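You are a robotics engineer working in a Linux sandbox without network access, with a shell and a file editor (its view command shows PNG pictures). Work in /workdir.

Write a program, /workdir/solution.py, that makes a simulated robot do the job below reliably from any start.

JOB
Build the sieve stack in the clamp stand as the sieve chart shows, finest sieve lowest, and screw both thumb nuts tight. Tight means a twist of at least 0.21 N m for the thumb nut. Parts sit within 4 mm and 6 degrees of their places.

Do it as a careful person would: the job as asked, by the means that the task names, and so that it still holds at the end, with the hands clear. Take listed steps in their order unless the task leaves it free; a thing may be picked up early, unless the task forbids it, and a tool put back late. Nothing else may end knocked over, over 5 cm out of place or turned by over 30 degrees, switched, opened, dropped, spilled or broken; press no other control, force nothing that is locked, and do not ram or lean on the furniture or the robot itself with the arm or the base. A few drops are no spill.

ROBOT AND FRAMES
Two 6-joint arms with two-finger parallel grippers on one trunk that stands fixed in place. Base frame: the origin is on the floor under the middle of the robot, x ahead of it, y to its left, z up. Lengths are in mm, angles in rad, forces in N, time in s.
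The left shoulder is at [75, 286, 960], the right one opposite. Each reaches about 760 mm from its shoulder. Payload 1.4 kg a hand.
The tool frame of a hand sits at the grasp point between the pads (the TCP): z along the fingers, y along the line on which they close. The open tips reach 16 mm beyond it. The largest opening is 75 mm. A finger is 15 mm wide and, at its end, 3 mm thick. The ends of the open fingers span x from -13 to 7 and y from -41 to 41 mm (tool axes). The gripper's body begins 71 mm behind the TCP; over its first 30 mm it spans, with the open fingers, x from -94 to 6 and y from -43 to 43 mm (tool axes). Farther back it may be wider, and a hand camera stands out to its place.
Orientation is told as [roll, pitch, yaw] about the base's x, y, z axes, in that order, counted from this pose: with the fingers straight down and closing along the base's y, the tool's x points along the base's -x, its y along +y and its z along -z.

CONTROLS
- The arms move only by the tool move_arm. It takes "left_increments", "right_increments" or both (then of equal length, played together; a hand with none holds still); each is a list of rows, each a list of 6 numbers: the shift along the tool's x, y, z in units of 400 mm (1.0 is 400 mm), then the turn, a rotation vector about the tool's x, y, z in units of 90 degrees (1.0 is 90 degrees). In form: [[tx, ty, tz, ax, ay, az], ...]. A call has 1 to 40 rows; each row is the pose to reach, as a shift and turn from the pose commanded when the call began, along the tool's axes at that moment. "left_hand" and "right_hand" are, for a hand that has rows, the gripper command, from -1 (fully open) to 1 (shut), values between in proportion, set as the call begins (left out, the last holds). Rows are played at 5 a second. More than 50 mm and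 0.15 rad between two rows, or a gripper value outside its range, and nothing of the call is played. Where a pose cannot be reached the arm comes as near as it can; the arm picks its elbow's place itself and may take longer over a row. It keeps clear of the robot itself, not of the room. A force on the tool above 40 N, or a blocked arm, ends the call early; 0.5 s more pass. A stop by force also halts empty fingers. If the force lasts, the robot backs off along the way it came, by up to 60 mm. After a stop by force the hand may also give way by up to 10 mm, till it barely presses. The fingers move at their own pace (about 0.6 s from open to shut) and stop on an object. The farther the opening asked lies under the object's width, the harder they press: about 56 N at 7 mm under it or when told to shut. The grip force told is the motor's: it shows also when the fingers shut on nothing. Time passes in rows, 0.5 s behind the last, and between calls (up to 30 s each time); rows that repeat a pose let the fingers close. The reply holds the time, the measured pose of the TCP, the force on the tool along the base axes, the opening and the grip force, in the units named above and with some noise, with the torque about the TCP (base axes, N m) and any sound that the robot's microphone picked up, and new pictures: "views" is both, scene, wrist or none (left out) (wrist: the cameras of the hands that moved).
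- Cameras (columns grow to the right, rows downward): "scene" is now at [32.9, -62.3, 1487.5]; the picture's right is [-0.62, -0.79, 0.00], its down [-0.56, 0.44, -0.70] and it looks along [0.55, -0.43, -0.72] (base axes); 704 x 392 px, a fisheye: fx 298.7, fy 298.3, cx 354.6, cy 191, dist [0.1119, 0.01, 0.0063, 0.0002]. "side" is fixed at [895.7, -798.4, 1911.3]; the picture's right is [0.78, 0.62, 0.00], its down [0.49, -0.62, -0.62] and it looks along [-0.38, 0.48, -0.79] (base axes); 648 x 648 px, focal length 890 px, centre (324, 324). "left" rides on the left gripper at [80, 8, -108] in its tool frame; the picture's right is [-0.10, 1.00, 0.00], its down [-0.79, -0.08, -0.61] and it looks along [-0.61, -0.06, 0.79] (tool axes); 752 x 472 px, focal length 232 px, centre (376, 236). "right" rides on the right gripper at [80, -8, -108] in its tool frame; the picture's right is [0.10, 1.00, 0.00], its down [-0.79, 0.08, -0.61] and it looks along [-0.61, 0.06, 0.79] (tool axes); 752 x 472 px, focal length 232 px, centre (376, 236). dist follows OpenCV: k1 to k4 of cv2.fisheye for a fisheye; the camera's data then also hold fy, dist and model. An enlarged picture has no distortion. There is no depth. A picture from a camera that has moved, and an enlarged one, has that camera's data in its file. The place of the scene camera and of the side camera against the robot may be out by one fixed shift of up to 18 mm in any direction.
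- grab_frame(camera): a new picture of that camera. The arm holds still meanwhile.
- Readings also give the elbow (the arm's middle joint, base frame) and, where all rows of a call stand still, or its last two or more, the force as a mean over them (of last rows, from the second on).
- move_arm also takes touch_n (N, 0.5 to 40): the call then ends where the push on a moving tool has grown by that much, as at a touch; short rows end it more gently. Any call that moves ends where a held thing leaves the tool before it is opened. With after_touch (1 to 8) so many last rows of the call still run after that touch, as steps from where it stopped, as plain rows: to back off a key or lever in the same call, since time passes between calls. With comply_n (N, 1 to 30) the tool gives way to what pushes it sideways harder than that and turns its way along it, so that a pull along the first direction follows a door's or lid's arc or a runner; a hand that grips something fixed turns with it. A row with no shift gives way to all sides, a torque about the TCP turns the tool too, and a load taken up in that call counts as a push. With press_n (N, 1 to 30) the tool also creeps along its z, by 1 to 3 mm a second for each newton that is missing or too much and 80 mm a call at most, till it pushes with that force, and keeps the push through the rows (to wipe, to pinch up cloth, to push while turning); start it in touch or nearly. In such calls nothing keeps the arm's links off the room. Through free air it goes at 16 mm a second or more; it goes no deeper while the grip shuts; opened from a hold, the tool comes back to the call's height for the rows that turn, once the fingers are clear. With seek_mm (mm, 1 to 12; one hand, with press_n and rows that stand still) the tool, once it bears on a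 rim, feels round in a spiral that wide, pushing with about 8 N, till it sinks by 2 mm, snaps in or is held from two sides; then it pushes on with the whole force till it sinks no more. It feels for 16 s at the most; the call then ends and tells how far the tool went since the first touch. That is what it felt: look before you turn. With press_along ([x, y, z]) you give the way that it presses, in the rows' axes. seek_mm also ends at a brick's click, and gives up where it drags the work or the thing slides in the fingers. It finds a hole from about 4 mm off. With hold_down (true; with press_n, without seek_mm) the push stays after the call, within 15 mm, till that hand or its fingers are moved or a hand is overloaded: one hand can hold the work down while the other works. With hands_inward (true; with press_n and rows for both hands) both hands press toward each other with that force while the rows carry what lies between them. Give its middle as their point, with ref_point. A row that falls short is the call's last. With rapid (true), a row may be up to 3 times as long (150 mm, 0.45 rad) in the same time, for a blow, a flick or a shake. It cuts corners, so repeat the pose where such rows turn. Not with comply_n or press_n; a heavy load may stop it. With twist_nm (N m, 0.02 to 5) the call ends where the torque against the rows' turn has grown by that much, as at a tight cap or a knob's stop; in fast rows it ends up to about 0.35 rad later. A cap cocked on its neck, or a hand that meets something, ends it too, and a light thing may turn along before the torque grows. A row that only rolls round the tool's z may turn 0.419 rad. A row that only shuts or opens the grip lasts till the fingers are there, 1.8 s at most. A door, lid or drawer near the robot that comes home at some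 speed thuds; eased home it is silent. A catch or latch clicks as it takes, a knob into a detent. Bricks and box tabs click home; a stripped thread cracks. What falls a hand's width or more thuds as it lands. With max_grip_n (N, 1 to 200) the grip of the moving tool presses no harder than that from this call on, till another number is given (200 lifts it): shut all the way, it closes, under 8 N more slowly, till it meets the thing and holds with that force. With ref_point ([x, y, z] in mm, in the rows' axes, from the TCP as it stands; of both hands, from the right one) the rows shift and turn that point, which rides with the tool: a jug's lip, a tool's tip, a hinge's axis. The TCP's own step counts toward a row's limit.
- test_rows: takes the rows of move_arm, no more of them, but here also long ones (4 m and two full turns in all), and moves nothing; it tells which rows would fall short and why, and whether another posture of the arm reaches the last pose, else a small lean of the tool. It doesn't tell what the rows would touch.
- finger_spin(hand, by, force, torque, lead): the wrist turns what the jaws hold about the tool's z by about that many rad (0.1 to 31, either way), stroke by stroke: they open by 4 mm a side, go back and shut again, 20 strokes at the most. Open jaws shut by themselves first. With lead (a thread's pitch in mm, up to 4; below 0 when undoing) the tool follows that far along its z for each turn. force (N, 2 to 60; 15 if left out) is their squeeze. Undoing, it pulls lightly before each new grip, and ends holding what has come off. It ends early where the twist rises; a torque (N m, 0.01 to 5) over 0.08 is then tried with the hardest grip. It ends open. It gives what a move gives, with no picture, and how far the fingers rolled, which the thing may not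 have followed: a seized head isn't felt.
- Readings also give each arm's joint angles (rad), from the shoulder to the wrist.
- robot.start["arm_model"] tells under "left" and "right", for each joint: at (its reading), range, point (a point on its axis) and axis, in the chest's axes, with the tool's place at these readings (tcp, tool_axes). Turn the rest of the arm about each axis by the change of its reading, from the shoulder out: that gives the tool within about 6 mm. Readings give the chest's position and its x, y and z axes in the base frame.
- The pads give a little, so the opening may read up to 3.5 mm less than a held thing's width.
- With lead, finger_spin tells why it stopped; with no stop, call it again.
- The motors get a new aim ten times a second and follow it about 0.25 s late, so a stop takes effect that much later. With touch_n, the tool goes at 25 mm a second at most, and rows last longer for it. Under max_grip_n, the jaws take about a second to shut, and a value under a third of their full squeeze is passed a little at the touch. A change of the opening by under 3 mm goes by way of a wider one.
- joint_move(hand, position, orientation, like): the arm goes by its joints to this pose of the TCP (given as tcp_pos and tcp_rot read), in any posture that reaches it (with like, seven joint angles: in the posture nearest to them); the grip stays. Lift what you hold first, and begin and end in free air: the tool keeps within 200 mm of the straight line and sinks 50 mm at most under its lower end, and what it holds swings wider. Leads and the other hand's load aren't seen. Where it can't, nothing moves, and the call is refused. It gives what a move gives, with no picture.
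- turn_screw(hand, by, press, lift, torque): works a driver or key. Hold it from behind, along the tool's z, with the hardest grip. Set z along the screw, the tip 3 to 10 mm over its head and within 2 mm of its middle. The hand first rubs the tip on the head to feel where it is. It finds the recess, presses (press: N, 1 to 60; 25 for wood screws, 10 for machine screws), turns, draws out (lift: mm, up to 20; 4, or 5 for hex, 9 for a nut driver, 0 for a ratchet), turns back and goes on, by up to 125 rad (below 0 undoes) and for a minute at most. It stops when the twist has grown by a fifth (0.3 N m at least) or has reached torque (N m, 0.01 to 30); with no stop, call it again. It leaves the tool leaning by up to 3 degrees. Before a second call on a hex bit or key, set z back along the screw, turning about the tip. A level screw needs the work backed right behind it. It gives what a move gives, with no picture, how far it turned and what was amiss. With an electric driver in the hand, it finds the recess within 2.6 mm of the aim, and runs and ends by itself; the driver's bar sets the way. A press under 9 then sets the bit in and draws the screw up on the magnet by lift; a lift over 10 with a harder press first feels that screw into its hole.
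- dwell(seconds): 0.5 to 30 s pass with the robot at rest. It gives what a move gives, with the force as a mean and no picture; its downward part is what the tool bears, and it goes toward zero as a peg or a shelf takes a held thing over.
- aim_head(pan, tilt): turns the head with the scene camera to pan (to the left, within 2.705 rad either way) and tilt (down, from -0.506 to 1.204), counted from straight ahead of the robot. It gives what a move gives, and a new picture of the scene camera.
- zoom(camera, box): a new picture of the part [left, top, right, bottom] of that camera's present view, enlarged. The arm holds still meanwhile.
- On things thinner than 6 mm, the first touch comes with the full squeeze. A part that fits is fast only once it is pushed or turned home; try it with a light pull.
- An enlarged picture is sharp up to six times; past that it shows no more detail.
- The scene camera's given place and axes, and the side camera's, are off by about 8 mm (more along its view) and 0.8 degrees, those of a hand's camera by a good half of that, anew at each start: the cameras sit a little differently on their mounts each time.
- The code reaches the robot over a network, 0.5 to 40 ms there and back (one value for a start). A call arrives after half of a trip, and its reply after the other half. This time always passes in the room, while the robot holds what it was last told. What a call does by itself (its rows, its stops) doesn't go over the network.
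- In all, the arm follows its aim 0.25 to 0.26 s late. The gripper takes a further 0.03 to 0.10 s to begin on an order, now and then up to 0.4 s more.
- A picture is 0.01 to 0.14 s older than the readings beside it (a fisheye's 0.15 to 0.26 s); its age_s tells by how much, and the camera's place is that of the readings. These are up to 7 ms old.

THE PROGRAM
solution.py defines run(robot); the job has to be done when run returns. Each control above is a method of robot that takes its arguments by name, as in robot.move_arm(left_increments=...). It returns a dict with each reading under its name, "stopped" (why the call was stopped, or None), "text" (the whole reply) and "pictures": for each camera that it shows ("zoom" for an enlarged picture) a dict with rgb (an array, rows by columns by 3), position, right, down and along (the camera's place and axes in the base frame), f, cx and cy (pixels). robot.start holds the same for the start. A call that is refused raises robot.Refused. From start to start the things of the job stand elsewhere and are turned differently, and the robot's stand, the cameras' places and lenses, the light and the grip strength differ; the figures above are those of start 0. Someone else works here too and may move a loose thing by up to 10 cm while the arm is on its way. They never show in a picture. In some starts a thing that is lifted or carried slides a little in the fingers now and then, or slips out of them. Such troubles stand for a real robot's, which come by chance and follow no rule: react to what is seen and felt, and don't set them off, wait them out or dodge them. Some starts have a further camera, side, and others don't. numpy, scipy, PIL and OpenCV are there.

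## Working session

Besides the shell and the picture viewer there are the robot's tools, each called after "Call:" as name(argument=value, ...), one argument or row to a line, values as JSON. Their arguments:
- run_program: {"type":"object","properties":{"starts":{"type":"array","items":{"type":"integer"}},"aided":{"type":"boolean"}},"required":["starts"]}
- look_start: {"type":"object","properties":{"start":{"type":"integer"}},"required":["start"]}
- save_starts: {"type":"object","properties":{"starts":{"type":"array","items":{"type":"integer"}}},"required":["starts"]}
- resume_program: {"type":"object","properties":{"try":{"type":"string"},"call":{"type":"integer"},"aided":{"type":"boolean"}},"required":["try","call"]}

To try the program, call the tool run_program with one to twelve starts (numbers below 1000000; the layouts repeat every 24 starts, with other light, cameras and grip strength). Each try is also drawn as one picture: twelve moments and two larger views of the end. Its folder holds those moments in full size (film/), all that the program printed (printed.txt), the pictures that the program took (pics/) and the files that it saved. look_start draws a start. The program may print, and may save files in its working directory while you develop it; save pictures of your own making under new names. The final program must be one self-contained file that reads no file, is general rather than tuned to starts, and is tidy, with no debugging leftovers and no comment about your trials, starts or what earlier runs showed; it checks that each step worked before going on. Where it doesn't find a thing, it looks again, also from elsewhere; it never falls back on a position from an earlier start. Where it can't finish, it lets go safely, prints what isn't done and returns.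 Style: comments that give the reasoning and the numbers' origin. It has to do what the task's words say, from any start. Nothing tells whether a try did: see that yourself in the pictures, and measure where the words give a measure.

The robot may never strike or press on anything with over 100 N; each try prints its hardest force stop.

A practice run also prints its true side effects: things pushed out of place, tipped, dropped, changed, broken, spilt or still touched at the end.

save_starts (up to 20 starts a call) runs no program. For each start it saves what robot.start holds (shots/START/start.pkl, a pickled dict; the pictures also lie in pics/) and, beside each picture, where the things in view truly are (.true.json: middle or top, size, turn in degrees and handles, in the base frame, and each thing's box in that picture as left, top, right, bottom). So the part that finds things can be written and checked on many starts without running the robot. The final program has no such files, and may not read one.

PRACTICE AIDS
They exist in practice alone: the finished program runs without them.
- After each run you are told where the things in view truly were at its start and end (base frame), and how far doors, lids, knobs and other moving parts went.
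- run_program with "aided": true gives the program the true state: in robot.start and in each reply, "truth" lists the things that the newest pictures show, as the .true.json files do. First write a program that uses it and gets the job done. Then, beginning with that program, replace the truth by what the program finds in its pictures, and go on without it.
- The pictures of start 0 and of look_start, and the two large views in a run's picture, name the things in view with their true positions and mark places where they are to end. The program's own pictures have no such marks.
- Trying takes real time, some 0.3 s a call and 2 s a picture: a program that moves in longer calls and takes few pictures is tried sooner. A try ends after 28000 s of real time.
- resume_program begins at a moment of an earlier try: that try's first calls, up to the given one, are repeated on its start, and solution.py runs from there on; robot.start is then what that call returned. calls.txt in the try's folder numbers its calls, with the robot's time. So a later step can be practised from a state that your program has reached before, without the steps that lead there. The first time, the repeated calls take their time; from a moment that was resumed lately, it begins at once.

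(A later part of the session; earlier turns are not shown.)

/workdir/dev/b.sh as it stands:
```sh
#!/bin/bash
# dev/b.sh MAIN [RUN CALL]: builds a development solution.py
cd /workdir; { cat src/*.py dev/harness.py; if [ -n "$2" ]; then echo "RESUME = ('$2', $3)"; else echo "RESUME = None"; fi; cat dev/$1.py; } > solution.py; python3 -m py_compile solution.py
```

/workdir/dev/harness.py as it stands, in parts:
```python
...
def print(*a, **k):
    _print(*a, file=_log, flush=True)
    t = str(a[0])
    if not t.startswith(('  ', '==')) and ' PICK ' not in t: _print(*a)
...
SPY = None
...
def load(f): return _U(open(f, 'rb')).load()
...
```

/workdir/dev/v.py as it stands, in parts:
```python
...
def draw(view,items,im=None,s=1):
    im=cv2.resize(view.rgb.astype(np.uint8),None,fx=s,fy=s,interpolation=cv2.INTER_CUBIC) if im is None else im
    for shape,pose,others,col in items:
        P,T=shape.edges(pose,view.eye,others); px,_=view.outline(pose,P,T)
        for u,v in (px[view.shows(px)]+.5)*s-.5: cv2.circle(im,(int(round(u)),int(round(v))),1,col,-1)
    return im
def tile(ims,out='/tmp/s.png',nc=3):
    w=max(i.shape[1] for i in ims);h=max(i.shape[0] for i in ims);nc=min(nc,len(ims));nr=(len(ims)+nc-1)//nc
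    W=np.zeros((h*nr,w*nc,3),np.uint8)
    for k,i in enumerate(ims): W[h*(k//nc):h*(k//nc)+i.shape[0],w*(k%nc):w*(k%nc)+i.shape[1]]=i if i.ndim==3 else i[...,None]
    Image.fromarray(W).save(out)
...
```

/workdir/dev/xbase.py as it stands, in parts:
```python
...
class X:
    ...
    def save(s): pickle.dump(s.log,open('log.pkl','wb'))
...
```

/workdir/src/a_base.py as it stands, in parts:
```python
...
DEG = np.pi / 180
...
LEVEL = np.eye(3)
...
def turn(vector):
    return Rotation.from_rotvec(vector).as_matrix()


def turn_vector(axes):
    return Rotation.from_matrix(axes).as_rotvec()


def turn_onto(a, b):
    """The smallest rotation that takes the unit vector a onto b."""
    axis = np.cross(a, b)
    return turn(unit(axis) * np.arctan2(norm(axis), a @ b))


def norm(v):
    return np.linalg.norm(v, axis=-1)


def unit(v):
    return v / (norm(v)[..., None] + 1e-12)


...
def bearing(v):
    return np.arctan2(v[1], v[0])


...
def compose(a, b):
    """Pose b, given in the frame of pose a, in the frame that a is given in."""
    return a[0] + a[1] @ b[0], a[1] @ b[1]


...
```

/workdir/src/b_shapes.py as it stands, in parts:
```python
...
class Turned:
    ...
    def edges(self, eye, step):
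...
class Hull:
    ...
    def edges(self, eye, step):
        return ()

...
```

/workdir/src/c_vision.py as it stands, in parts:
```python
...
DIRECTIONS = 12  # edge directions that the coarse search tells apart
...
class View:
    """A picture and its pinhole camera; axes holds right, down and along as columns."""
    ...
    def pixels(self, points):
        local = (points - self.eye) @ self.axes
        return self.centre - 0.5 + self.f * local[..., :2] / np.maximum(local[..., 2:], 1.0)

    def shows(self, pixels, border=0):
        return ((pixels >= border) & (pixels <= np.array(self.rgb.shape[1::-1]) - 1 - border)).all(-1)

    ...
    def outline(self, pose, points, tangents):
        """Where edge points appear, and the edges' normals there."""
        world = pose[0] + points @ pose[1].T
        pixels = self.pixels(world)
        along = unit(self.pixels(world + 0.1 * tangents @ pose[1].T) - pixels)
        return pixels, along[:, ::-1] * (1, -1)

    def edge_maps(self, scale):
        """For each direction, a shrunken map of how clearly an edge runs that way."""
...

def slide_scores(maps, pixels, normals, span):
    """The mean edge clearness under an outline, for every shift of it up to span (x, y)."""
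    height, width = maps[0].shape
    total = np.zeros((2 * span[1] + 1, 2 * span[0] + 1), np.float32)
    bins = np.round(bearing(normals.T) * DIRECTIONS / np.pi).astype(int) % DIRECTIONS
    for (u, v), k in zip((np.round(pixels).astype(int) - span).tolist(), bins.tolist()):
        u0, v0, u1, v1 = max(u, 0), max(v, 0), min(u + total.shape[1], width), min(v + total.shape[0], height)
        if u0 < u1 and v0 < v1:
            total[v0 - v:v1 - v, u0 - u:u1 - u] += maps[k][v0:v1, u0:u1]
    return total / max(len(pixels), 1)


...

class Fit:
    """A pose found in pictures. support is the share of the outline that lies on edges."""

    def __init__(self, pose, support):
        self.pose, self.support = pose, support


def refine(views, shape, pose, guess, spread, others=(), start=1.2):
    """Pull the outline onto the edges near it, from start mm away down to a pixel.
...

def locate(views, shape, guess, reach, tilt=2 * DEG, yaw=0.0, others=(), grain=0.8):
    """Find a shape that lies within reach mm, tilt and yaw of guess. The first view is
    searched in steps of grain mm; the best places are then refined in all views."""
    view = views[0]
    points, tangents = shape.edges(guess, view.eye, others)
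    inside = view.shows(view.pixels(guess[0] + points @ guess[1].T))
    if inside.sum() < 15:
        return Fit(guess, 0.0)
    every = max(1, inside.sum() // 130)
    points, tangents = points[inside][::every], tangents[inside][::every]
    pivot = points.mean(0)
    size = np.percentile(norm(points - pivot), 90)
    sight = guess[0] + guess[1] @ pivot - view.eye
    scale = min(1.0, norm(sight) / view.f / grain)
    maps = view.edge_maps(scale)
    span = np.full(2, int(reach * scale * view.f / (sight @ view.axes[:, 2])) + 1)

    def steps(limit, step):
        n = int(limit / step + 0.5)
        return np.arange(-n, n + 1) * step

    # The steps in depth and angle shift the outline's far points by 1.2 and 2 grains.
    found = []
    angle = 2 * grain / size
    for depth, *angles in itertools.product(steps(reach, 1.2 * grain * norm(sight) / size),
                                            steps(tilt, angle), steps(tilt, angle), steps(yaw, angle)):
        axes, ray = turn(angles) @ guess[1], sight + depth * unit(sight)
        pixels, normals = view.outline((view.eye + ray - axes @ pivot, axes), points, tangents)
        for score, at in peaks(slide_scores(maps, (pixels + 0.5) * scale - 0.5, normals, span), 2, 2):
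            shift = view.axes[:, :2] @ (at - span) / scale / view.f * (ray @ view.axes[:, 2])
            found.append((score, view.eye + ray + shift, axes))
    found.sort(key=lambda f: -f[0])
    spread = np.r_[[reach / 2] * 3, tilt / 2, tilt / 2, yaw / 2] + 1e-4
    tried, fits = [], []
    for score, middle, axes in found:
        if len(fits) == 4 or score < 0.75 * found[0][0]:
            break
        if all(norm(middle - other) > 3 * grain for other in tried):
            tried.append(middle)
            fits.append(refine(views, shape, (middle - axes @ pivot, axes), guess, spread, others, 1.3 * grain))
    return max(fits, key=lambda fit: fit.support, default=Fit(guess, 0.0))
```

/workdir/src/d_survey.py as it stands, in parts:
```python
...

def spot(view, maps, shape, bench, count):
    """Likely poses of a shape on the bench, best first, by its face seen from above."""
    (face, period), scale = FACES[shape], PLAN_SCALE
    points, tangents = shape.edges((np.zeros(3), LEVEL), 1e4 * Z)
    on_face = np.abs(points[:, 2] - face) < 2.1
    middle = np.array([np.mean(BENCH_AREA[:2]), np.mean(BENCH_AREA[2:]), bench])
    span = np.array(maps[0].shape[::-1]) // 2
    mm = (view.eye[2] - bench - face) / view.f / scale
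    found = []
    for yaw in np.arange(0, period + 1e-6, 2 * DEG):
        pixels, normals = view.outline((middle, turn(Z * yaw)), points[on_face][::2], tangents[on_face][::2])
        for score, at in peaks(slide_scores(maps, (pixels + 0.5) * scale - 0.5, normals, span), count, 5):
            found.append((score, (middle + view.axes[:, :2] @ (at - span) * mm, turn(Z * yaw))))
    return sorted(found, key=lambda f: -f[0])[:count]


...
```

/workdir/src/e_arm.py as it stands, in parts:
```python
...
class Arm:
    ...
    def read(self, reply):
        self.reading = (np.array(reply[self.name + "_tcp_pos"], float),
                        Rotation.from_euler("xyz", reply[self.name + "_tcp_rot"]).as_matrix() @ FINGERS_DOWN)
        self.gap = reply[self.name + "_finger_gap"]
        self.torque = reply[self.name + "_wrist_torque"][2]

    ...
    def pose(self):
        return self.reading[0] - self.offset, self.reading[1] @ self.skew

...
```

Call:
run_program(
  starts=[0],
  aided=true,
)

```text
start 0: the program ran to its end; ended at 14 s after 13 calls; force stops 0; side effects: none; picture: runs/016_start0/film.png
truly, at the start (base frame, mm): sieve pan middle [571.0, 13.0, 790.0], turned -97.0 degrees; test sieve middle [424.0, 1.0, 790.0], turned -14.0 degrees; test sieve middle [468.0, -374.0, 790.0], turned -65.0 degrees; test sieve middle [527.0, 103.0, 790.0], turned -38.0 degrees; test sieve middle [457.0, -93.0, 790.0], turned -123.0 degrees; test sieve middle [560.0, -290.0, 790.0], turned -87.0 degrees; test sieve middle [417.0, 94.0, 790.0], turned -76.0 degrees; sieve lid middle [449.0, -494.0, 786.0], turned 25.0 degrees; clamp bar middle [396.0, -223.0, 781.0], turned -85.0 degrees; spacer sleeve middle [403.0, -387.0, 783.0],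 turned -10.0 degrees; spacer sleeve middle [494.0, -4.0, 783.0], turned -66.0 degrees; thumb nut middle [491.0, -290.0, 782.0], turned -104.0 degrees; thumb nut middle [598.0, -370.0, 782.0], turned -17.0 degrees; clamp stand middle [565.0, -140.0, 898.0], turned -90.0 degrees
truly, at the end (base frame, mm): sieve pan middle [571.0, 13.0, 790.0], turned -97.0 degrees; test sieve middle [424.0, 1.0, 790.0], turned -14.0 degrees; test sieve middle [468.0, -374.0, 790.0], turned -65.0 degrees; test sieve middle [527.0, 103.0, 790.0], turned -38.0 degrees; test sieve middle [457.0, -93.0, 790.0], turned -123.0 degrees; test sieve middle [560.0, -290.0, 790.0], turned -87.0 degrees; test sieve middle [417.0, 94.0, 790.0], turned -76.0 degrees; sieve lid middle [449.0, -494.0, 786.0], turned 25.0 degrees; clamp bar middle [396.0, -223.0, 781.0], turned -85.0 degrees; spacer sleeve middle [403.0, -387.0, 783.0], turned -10.0 degrees; spacer sleeve middle [494.0, -4.0, 783.0], turned -66.0 degrees; thumb nut middle [491.0, -290.0, 782.0], turned -104.0 degrees; thumb nut middle [598.0, -370.0, 782.0], turned -17.0 degrees
11 survey 13 of 13 bench 778.5 [ 561.7 -147.9  778.5]
Traceback (most recent call last):
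  File "solution.py", line 1246, in run
    main(load(f'/workdir/runs/{RESUME[0]}/state{RESUME[1]:04d}.pkl') if RESUME else None)
    ~~~~^^^^^^^^^^^^^^^^^^^^^^^^^^^^^^^^^^^^^^^^^^^^^^^^^^^^^^^^^^^^^^^^^^^^^^^^^^^^^^^^^
  File "solution.py", line 1255, in main
    try: job.fit_part(name, at)
         ~~~~~~~~~~~~^^^^^^^^^^
  File "solution.py", line 1131, in fit_part
    seat = End(position, yaws, (ENGAGED[shape] + 13, 0, LIFT_OUT * (shape is SIEVE)), self.posts())
                                                        ^^^^^^^^
NameError: name 'LIFT_OUT' is not defined

calls 13 t 7.9
```

```bash
cd /workdir && sed -i 's/^HOVER = 45.0\(.*\)$/HOVER = 45.0\1\nLIFT_OUT = 33.0  # takes the fingertips 11 mm over the rim of the sieve that they were in/' src/f_plan.py && dev/b.sh m1
```

```text
(no output)
```

Call:
run_program(
  starts=[0],
  aided=true,
)

```text
start 0: the program ran to its end; ended at 478 s after 364 calls; force stops 0; side effects: sieve bar is still touched; picture: runs/017_start0/film.png
truly, at the start (base frame, mm): sieve pan middle [571.0, 13.0, 790.0], turned -97.0 degrees; test sieve middle [424.0, 1.0, 790.0], turned -14.0 degrees; test sieve middle [468.0, -374.0, 790.0], turned -65.0 degrees; test sieve middle [527.0, 103.0, 790.0], turned -38.0 degrees; test sieve middle [457.0, -93.0, 790.0], turned -123.0 degrees; test sieve middle [560.0, -290.0, 790.0], turned -87.0 degrees; test sieve middle [417.0, 94.0, 790.0], turned -76.0 degrees; sieve lid middle [449.0, -494.0, 786.0], turned 25.0 degrees; clamp bar middle [396.0, -223.0, 781.0], turned -85.0 degrees; spacer sleeve middle [403.0, -387.0, 783.0], turned -10.0 degrees; spacer sleeve middle [494.0, -4.0, 783.0], turned -66.0 degrees; thumb nut middle [491.0, -290.0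, 782.0], turned -104.0 degrees; thumb nut middle [598.0, -370.0, 782.0], turned -17.0 degrees; clamp stand middle [565.0, -140.0, 898.0], turned -90.0 degrees
truly, at the end (base frame, mm): sieve pan middle [566.0, -140.0, 804.0], turned -122.0 degrees; test sieve middle [566.0, -140.0, 828.0], turned -44.0 degrees; test sieve middle [566.0, -140.0, 852.0], turned -45.0 degrees; test sieve middle [567.0, -140.0, 876.0], turned -72.0 degrees; test sieve middle [567.0, -140.0, 900.0], turned -151.0 degrees; test sieve middle [568.0, -140.0, 924.0], turned -78.0 degrees; test sieve middle [567.0, -140.0, 948.0], turned -103.0 degrees; sieve lid middle [568.0, -140.0, 968.0], turned 71.0 degrees; clamp bar middle [528.0, -144.0, 1047.0], turned 91.0 degrees; spacer sleeve middle [403.0, -387.0, 783.0], turned -10.0 degrees; spacer sleeve middle [494.0, -4.0, 783.0], turned -66.0 degrees; thumb nut middle [491.0, -290.0, 782.0], turned -104.0 degrees; thumb nut middle [598.0, -370.0, 782.0], turned -17.0 degrees; clamp stand middle [565.0, -140.0, 898.0], turned -90.0 degrees; sieve chart middle [695.0, -256.0, 803.0], turned -89.0 degrees; low spot switch middle [830.0, -199.0, 840.0], turned to 18.0 degrees (shut -18.0, open 18.0)
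truly, parts that move: low spot switch turns from -18 (shut) to 18 (open) degrees: 18 at the start, 18 to 18 on the way, 18 at the end; high spot switch turns from -18 (shut) to 18 (open) degrees: 18 at the start, 18 to 18 on the way, 18 at the end; light bar switch turns from -18 (shut) to 18 (open) degrees: 18 at the start, 18 to 18 on the way, 18 at the end
11 survey 13 of 13 bench 778.3 [ 561.8 -148.   778.3]
TROUBLE the 1 mm sieve is not where it was seen before
165 survey 9 of 9 bench 778.3 [ 561.8 -148.   778.3]
TROUBLE the left hand's camera does not find the stand
Traceback (most recent call last):
  File "solution.py", line 1247, in run
    main(load(f'/workdir/runs/{RESUME[0]}/state{RESUME[1]:04d}.pkl') if RESUME else None)
    ~~~~^^^^^^^^^^^^^^^^^^^^^^^^^^^^^^^^^^^^^^^^^^^^^^^^^^^^^^^^^^^^^^^^^^^^^^^^^^^^^^^^^
  File "solution.py", line 1256, in main
    try: job.fit_part(name, at)
         ~~~~~~~~~~~~^^^^^^^^^^
  File "solution.py", line 1136, in fit_part
    self.set_on_stand(carry, position, ENGAGED[shape])
    ~~~~~~~~~~~~~~~~~^^^^^^^^^^^^^^^^^^^^^^^^^^^^^^^^^
  File "solution.py", line 1091, in set_on_stand
    self.sight_load(arm, 6, self.sight_stand(arm, 20))
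                            ~~~~~~~~~~~~~~~~^^^^^^^^^
  File "solution.py", line 998, in sight_stand
    raise Trouble(f"the {arm.name} hand's camera does not find the stand")
<run_path>.Trouble: the left hand's camera does not find the stand

calls 364 t 478.2
```

```bash
cd /workdir; cat > dev/fs.py <<'EOF'
# dev/fs.py RUN ncols scale calls... -> /tmp/s.png (overlay pictures)
import sys,glob
from PIL import Image,ImageDraw
d=glob.glob(f'/workdir/runs/{sys.argv[1]}*')[0] if '_' not in sys.argv[1] else '/workdir/runs/'+sys.argv[1]; nc=int(sys.argv[2]); s=float(sys.argv[3]); N=[]
A=sorted(int(f[-8:-4]) for f in glob.glob(d+'/f[0-9]*.jpg'))
for a in sys.argv[4:]:
    N+=[n for n in A if int(a.split('-')[0])<=n<=int(a.split('-')[-1])]
w,h=int(752*s),int(472*s); W=Image.new('RGB',(w*min(nc,len(N)),h*((len(N)+nc-1)//nc)))
for k,n in enumerate(N):
    im=Image.open(f'{d}/f{n:04d}.jpg').resize((w,h),Image.LANCZOS); ImageDraw.Draw(im).text((4,4),str(n),fill=(255,255,0)); W.paste(im,(w*(k%nc),h*(k//nc)))
W.save('/tmp/s.png')
EOF
grep -B4 -A3 "TROUBLE the 1" runs/017_start0/log.txt | cut -c1-140; awk '/PICK lid/,0' runs/017_start0/log.txt | cut -c1-140 | head -80; python3 dev/fs.py 017 3 0.62 330-364
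```

```text
  150 SIEVE r5 s0.73 d [-0.2  0.2  0.1] a [-0.1  0.3  0. ] 0.1s
== checkpoint 150
150 t=194 PICK 1 mm sieve [ 454.3 -100.6  778.3] right tilt 38 yaw 27/7 ease 15
  152 SIEVE r25 s0.09 d [-18.2 -19.4   9.9] a [-3.3 -2.3 -0. ] 0.2s
TROUBLE the 1 mm sieve is not where it was seen before
165 survey 9 of 9 bench 778.3 [ 561.8 -148.   778.3]
165 t=205 PICK 1 mm sieve [398.7 -86.5 778.3] right tilt 38 yaw 32/7 ease 15
  167 SIEVE r25 s0.60 d [-2.4  4.5  0.6] a [ 0.5  0.2 -0. ] 0.2s
268 t=347 PICK lid [ 445.7 -507.1  778.3] right tilt 38 yaw -28/17 ease 15
  270 LID r25 s0.80 d [-4.   6.9  0. ] a [-1.1  0.5 -0. ] 0.1s
  273 LID r7 s0.73 d [-0.3  0.5 -0.4] a [ 0.1  0.1 -0. ] 0.1s
  276 LID r5 s0.67 d [-0.4 -0.5  0.1] a [-0.  0. -0.] 0.1s
  279 LID r6 s0.69 d [0.4 0.5 0.1] a [ 0.2 -0.1  0. ] 0.2s
  held gap 22.5 hold [12.8  0.  24.3] offset [ 5.5 11.3 -5.5] skew [ 1.  -0.1  2.3]
  281 ASM r20 s0.64 d [-1.1  0.8 -0.2] a [ 0.1  0.9 -1.1] 0.8s
  281 LID r6 s0.65 d [-0.6 -0.2  0.2] a [-0.1  0.2 -0. ] 0.2s
  285 ASM r7 s0.57 d [-0.9  1.  -0.1] a [-0.2 -0.8  1.3] 0.4s
  285 LID r3 s0.64 d [ 0.5  0.1 -0.2] a [ 0.1 -0.2 -0. ] 0.1s
  285 miss [ 6.1 -0.6 19.9] lean 0.4 gap 22.5 true [ 8. -1. 21.] tilt 0 stand [565.0, -140.0] -90.0 0
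  291 ASM r7 s0.61 d [0. 0. 1.] a [ 0.3 -0.5  0.2] 0.4s
  291 LID r3 s0.66 d [ 0.1  0.  -0. ] a [-0.  -0.1 -0. ] 0.1s
  291 miss [ 0.  -0.8  7.8] lean 0.7 gap 22.5 true [ 2. -1.  8.] tilt 1 stand [565.0, -140.0] -90.0 0
  295 lowered [ 0.8  0.2 -0.8] cmd [2.  0.4 1.7]
  296 ASM r7 s0.57 d [ 0.  -0.3 -1.5] a [ 0.1  0.  -0.1] 0.4s
  296 LID r3 s0.74 d [-0.1 -0.   0. ] a [-0.  0. -0.] 0.1s
  296 miss [0.8 0.1 0.4] lean 0.2 gap 22.5 true [ 2. -0.  0.] tilt 1 stand [565.0, -140.0] -90.0 0
  300 ASM r10 s0.64 d [ 2.7 -3.2 -1.5] a [-0.   0.6 -0.1] 0.4s
  300 LID r5 s0.76 d [-0.4 -0.5  0.9] a [-0.1 -0.2 -0. ] 0.1s
== checkpoint 300
300 t=389 PICK bar [ 392.1 -231.3  778.3] right tilt 38 yaw 95/9 ease 12
  302 BAR r25 s0.74 d [-7.   8.9 -3.7] a [ 1.4  4.4 -3.2] 0.2s
  307 BAR r7 s0.67 d [-3.4  0.1  2.5] a [-0.9 -1.7 -0.2] 0.1s
  314 BAR r5 s0.67 d [ 0.2 -1.  -0.4] a [-0.5 -1.8  0.4] 0.1s
  321 BAR r6 s0.68 d [ 4.6 -1.7  1.1] a [-0.2 -1.1  0.1] 0.9s
  held gap 22.9 hold [ 7.8 -0.2 16.7] offset [ 4.2  9.6 -7.6] skew [3.  0.2 1.2]
  323 ASM r20 s0.63 d [-2.3  0.4  1.8] a [-0.3  0.2 -1.7] 0.8s
  323 BAR r6 s0.65 d [-0.3 -0.2  0.7] a [ 0.  -0.5 -0. ] 0.9s
  327 ASM r7 s0.56 d [-1.7  0.2  0.1] a [ 0.1 -0.5  0.3] 0.5s
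  327 BAR r3 s0.75 d [ 0.3  0.3 -0.7] a [-0.   0.3  0.1] 0.3s
  327 miss [ 5.7  0.9 13.9] lean 0.7 gap 22.9 true [ 5. -0. 17.] tilt 1 stand [565.0, -140.0] -90.0 0
  331 ASM r7 s0.55 d [0.1 0.9 0.1] a [ 0.  -0.2  0.6] 0.5s
  331 BAR r3 s0.69 d [-0.3 -0.2  0.1] a [-0.4 -0.   0. ] 0.3s
  331 miss [ 0.1 -1.   3.3] lean 0.6 gap 22.9 true [-0. -2.  4.] tilt 1 stand [565.0, -140.0] -90.0 0
  333 ASM r7 s0.56 d [ 0.2 -0.5  0.7] a [ 0.1 -0.1 -0.2] 0.4s
  333 BAR r3 s0.69 d [ 0.1 -0.   0. ] a [ 0.2 -0.  -0.1] 0.2s
  333 miss [0.6 0.4 3.5] lean 0.3 gap 22.9 true [-0. -0.  5.] tilt 0 stand [565.0, -140.0] -90.0 0
  334 lowered [-1.   0.1  0.1] cmd [4.  1.6 5.7]
  335 ASM r7 s0.59 d [-0.2 -0.4 -0.1] a [ 0.  -0.  -0.1] 0.4s
  335 BAR r3 s0.69 d [-0.1  0.1  0. ] a [0.2 0.1 0.1] 0.2s
  335 miss [-0.7  0.  -0.5] lean 0.5 gap 22.9 true [-1. -1.  1.] tilt 1 stand [565.0, -140.0] -90.0 0
339 t=440 PICK bar [ 561.1 -147.9  981.8] left tilt 90 yaw 9/-91 ease 12
  342 ASM r45 s0.53 d [-3.9 -9.3  9.7] a [-4.7 -1.2 -0.3] 2.0s
  343 ASM r12 s0.55 d [-0.5  0.1  0.5] a [ 0.   0.2 -0.3] 0.8s
  345 ASM r25 s0.53 d [-6.7  9.6  2.7] a [-2.1  0.6  4.7] 0.9s
  346 BAR r8 s0.54 d [ 2.2 -0.7  3.5] a [ 2.7 -0.9 -0.1] 0.1s
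  350 BAR r7 s0.69 d [-0.3  3.1 -0.1] a [-0.8 -0.1  0.6] 0.1s
  354 BAR r5 s0.66 d [0.4 1.6 0.9] a [-0.5  0.5  0.1] 0.1s
  362 BAR r6 s0.52 d [-0.6 -0.3  0.9] a [0.5 0.2 0.1] 1.1s
  held gap 23.2 hold [11.8 -0.2 21.3] offset [-5.9  4.2 13.6] skew [1.1 0.9 3.7]
  364 ASM r20 s0.33 d [14.3  0.7  6.7] a [ 0.4 -3.2  1.6] 0.6s
TROUBLE the left hand's camera does not find the stand
Traceback (most recent call last):
  File "solution.py", line 1247, in run
    main(load(f'/workdir/runs/{RESUME[0]}/state{RESUME[1]:04d}.pkl') if RESUME else None)
    ~~~~^^^^^^^^^^^^^^^^^^^^^^^^^^^^^^^^^^^^^^^^^^^^^^^^^^^^^^^^^^^^^^^^^^^^^^^^^^^^^^^^^
  File "solution.py", line 1256, in main
    try: job.fit_part(name, at)
         ~~~~~~~~~~~~^^^^^^^^^^
  File "solution.py", line 1136, in fit_part
    self.set_on_stand(carry, position, ENGAGED[shape])
    ~~~~~~~~~~~~~~~~~^^^^^^^^^^^^^^^^^^^^^^^^^^^^^^^^^
  File "solution.py", line 1091, in set_on_stand
    self.sight_load(arm, 6, self.sight_stand(arm, 20))
                            ~~~~~~~~~~~~~~~~^^^^^^^^^
  File "solution.py", line 998, in sight_stand
    raise Trouble(f"the {arm.name} hand's camera does not find the stand")
<run_path>.Trouble: the left hand's camera does not find the stand

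calls 364 t 478.2
```

View /tmp/s.png

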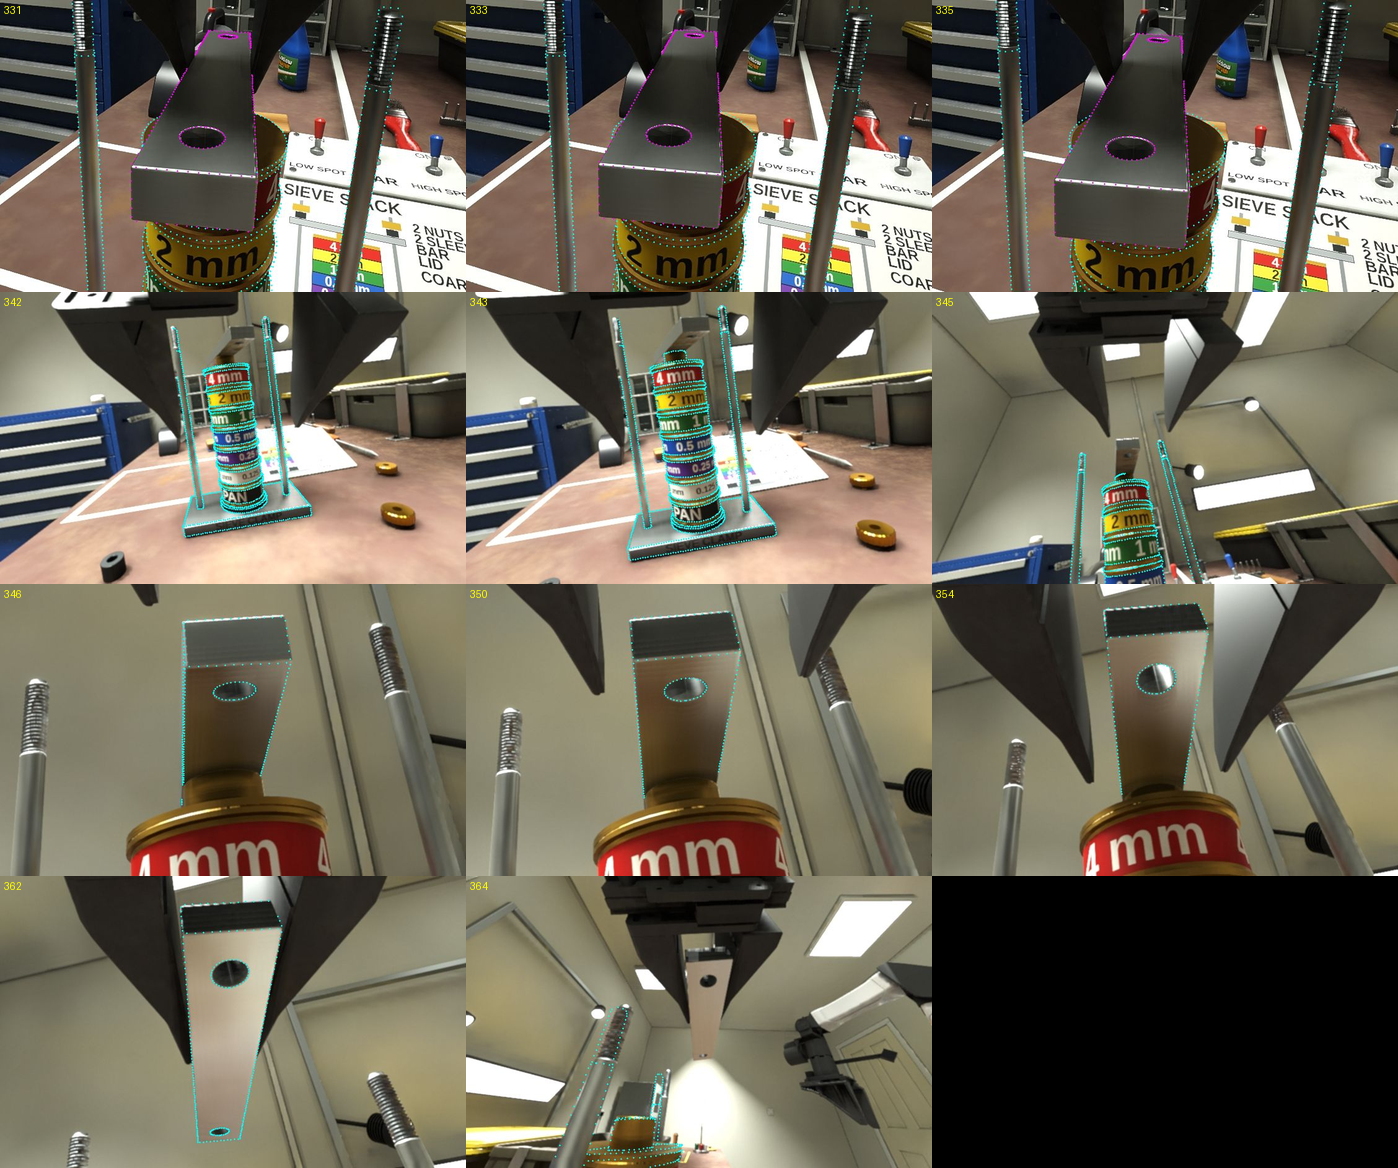

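```bash
cd /workdir && python3 - <<'EOF'
p='src/c_vision.py'; s=open(p).read()
a=s.index("def locate(")
s=s[:a]+'''def locate(views, shape, guess, reach, tilt=2 * DEG, yaw=0.0, others=(), grain=0.8):
    """Find a shape that lies within reach mm, tilt and yaw of guess. All poses are
    tried in steps of grain mm, and the best ones are then refined."""
    view = views[0]
    points, tangents = shape.edges(guess, view.eye, others)
    inside = view.shows(view.pixels(guess[0] + points @ guess[1].T))
    if inside.sum() < 15:
        return Fit(guess, 0.0)
    every = max(1, inside.sum() // 110)
    points, tangents = points[inside][::every], tangents[inside][::every]
    pivot = points.mean(0)
    size = np.percentile(norm(points - pivot), 90)
    middle = guess[0] + guess[1] @ pivot
    distance = norm(middle - view.eye)
    scale = min(1.0, (middle - view.eye) @ view.axes[:, 2] / view.f / grain)
    maps = np.pad(view.edge_maps(scale), ((0, 0), (1, 1), (1, 1)))

    def steps(limit, step):
        n = int(limit / step + 0.5)
        return np.arange(-n, n + 1) * step

    # The steps in depth and angle shift the outline's far points by 1.2 and 2 grains.
    shifts = np.array(list(itertools.product(*[steps(reach, grain)] * 2, steps(reach, 1.2 * grain * distance / size))))
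    shifts = shifts[norm(shifts) < 1.1 * reach] @ turn_onto(Z, unit(middle - view.eye)).T
    angle = 2 * grain / size
    found = []
    for angles in itertools.product(steps(tilt, angle), steps(tilt, angle), steps(yaw, angle)):
        axes = turn(angles) @ guess[1]
        _, normals = view.outline((middle, axes), points - pivot, tangents)
        x, y, z = (np.float32((middle - view.eye + (points - pivot) @ axes.T) @ view.axes).T[:, :, None]
                   + np.float32(shifts @ view.axes).T[:, None])
        u, v = (np.clip(np.int32(w / z * np.float32(view.f * scale) + np.float32(centre * scale + 1)), 0, n - 1)
                for w, centre, n in zip((x, y), view.centre, maps.shape[:0:-1]))
        scores = maps[direction_bins(normals)[:, None], v, u].mean(0)
        found += [(scores[i], middle + shifts[i], axes) for i in np.argsort(-scores)[:12]]
    found.sort(key=lambda f: -f[0])
    spread = np.r_[[reach / 2] * 3, tilt / 2, tilt / 2, yaw / 2] + 1e-4
    tried, fits = [], []
    for score, middle, axes in found:
        if len(fits) == 4 or score < 0.75 * found[0][0]:
            break
        if all(norm(middle - other) > 3 * grain for other in tried):
            tried.append(middle)
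            fits.append(refine(views, shape, (middle - axes @ pivot, axes), guess, spread, others, 1.3 * grain))
    return max(fits, key=lambda fit: fit.support)


'''
a=s.index("def slide_scores"); b=s.index("class Fit")
slide=s[a:b]
s=s[:a]+'''def direction_bins(normals):
    return np.round(bearing(normals.T) * DIRECTIONS / np.pi).astype(int) % DIRECTIONS


'''+s[b:]
open(p,'w').write(s)
slide=slide.replace("    bins = np.round(bearing(normals.T) * DIRECTIONS / np.pi).astype(int) % DIRECTIONS\n","").replace("bins.tolist()","direction_bins(normals)")
p='src/d_survey.py'; s=open(p).read()
s=s.replace("def spot(",slide+"def spot(",1); open(p,'w').write(s)
EOF
cat > dev/refit.py <<'EOF'
# offline access to the fits of a run: fits(run) -> (call, views, shape, guess, reach, tilt, yaw, others, grain, fit)
exec(open('/workdir/dev/v.py').read())
G=globals(); SPY=None
class _U(pickle.Unpickler):
    def persistent_load(s,k): return G[k]
def rdir(run): return glob.glob(f'/workdir/runs/{run}*')[0] if '_' not in run else '/workdir/runs/'+run
def fits(run):
    d=rdir(run); P={}
    for f in sorted(glob.glob(d+'/pics/*zoom.png')):
        im=np.array(Image.open(f).convert('RGB')); P[int(im.astype(np.int64).sum())]=im
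    for n,vs,*rest in _U(open(d+'/fits.pkl','rb')).load():
        yield (n,[View(P[v[4]],*v[:4]) for v in vs],*rest)
def sname(shape): return next((k for k in ('SIEVE','LID','BAR','SLEEVE','NUT','STAND','FINGERTIPS') if G[k] is shape),'ASM')
if __name__=='__main__' and len(sys.argv)>1:
    T=0
    for n,views,shape,guess,reach,tilt,yaw,others,grain,old in fits(sys.argv[1]):
        t0=time.time(); f=locate(views,shape,guess,reach,tilt,yaw,others,grain); dt=time.time()-t0; T+=dt
        if norm(f.pose[0]-old.pose[0])>1.0 or abs(f.support-old.support)>.03 or dt>1.5: print(n,sname(shape),reach,f'{old.support:.2f}->{f.support:.2f}',f.pose[0]-old.pose[0],f'{dt:.1f}s')
    print('time',T)
EOF
python3 dev/refit.py 017
```

```text
15 STAND 45 0.70->0.70 [-0.02 -0.02  0.05] 4.4s
60 ASM 20 0.64->0.64 [ 1.41 -0.1   0.77] 0.8s
150 ASM 10 0.62->0.72 [-0.5  -0.22 -0.2 ] 0.2s
152 SIEVE 25 0.09->0.09 [ 3.45  2.85 -3.65] 0.6s
199 SIEVE 25 0.53->0.49 [-0.78  0.04  0.57] 0.6s
342 ASM 45 0.53->0.53 [-0.54  0.05  0.1 ] 4.1s
364 ASM 20 0.33->0.36 [ 5.24  9.5  -0.46] 0.7s
time 47.88059210777283
```

```bash
cd /workdir && cat > /tmp/t.py <<'EOF'
__name__='x'; exec(open('/workdir/dev/refit.py').read())
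ims=[]
for n,views,shape,guess,reach,tilt,yaw,others,grain,old in fits('017'):
    if n in(364,):
        f=locate(views,shape,guess,reach,tilt,yaw,others,grain); v=views[0]
        print(f.support,compose(f.pose,(200*Z,LEVEL))[0]-compose(guess,(200*Z,LEVEL))[0],turn_vector(f.pose[1]@guess[1].T)/DEG)
        ims+=[draw(v,[],s=2)[::-1,::-1][350:,:700],draw(v,[(shape,f.pose,others,(0,255,255)),(shape,guess,others,(255,0,0))],s=2)[::-1,::-1][350:,:700]]
    if n in(199,291):
        ims+=[draw(views[0],[(shape,old.pose,others,(0,255,255))])[::-1,::-1][:,26:726]]
tile(ims,nc=2)
EOF
python3 /tmp/t.py
```

```text
0.363547919626889 [11.43  1.62  5.55] [ 2.66 -4.81  2.47]
```

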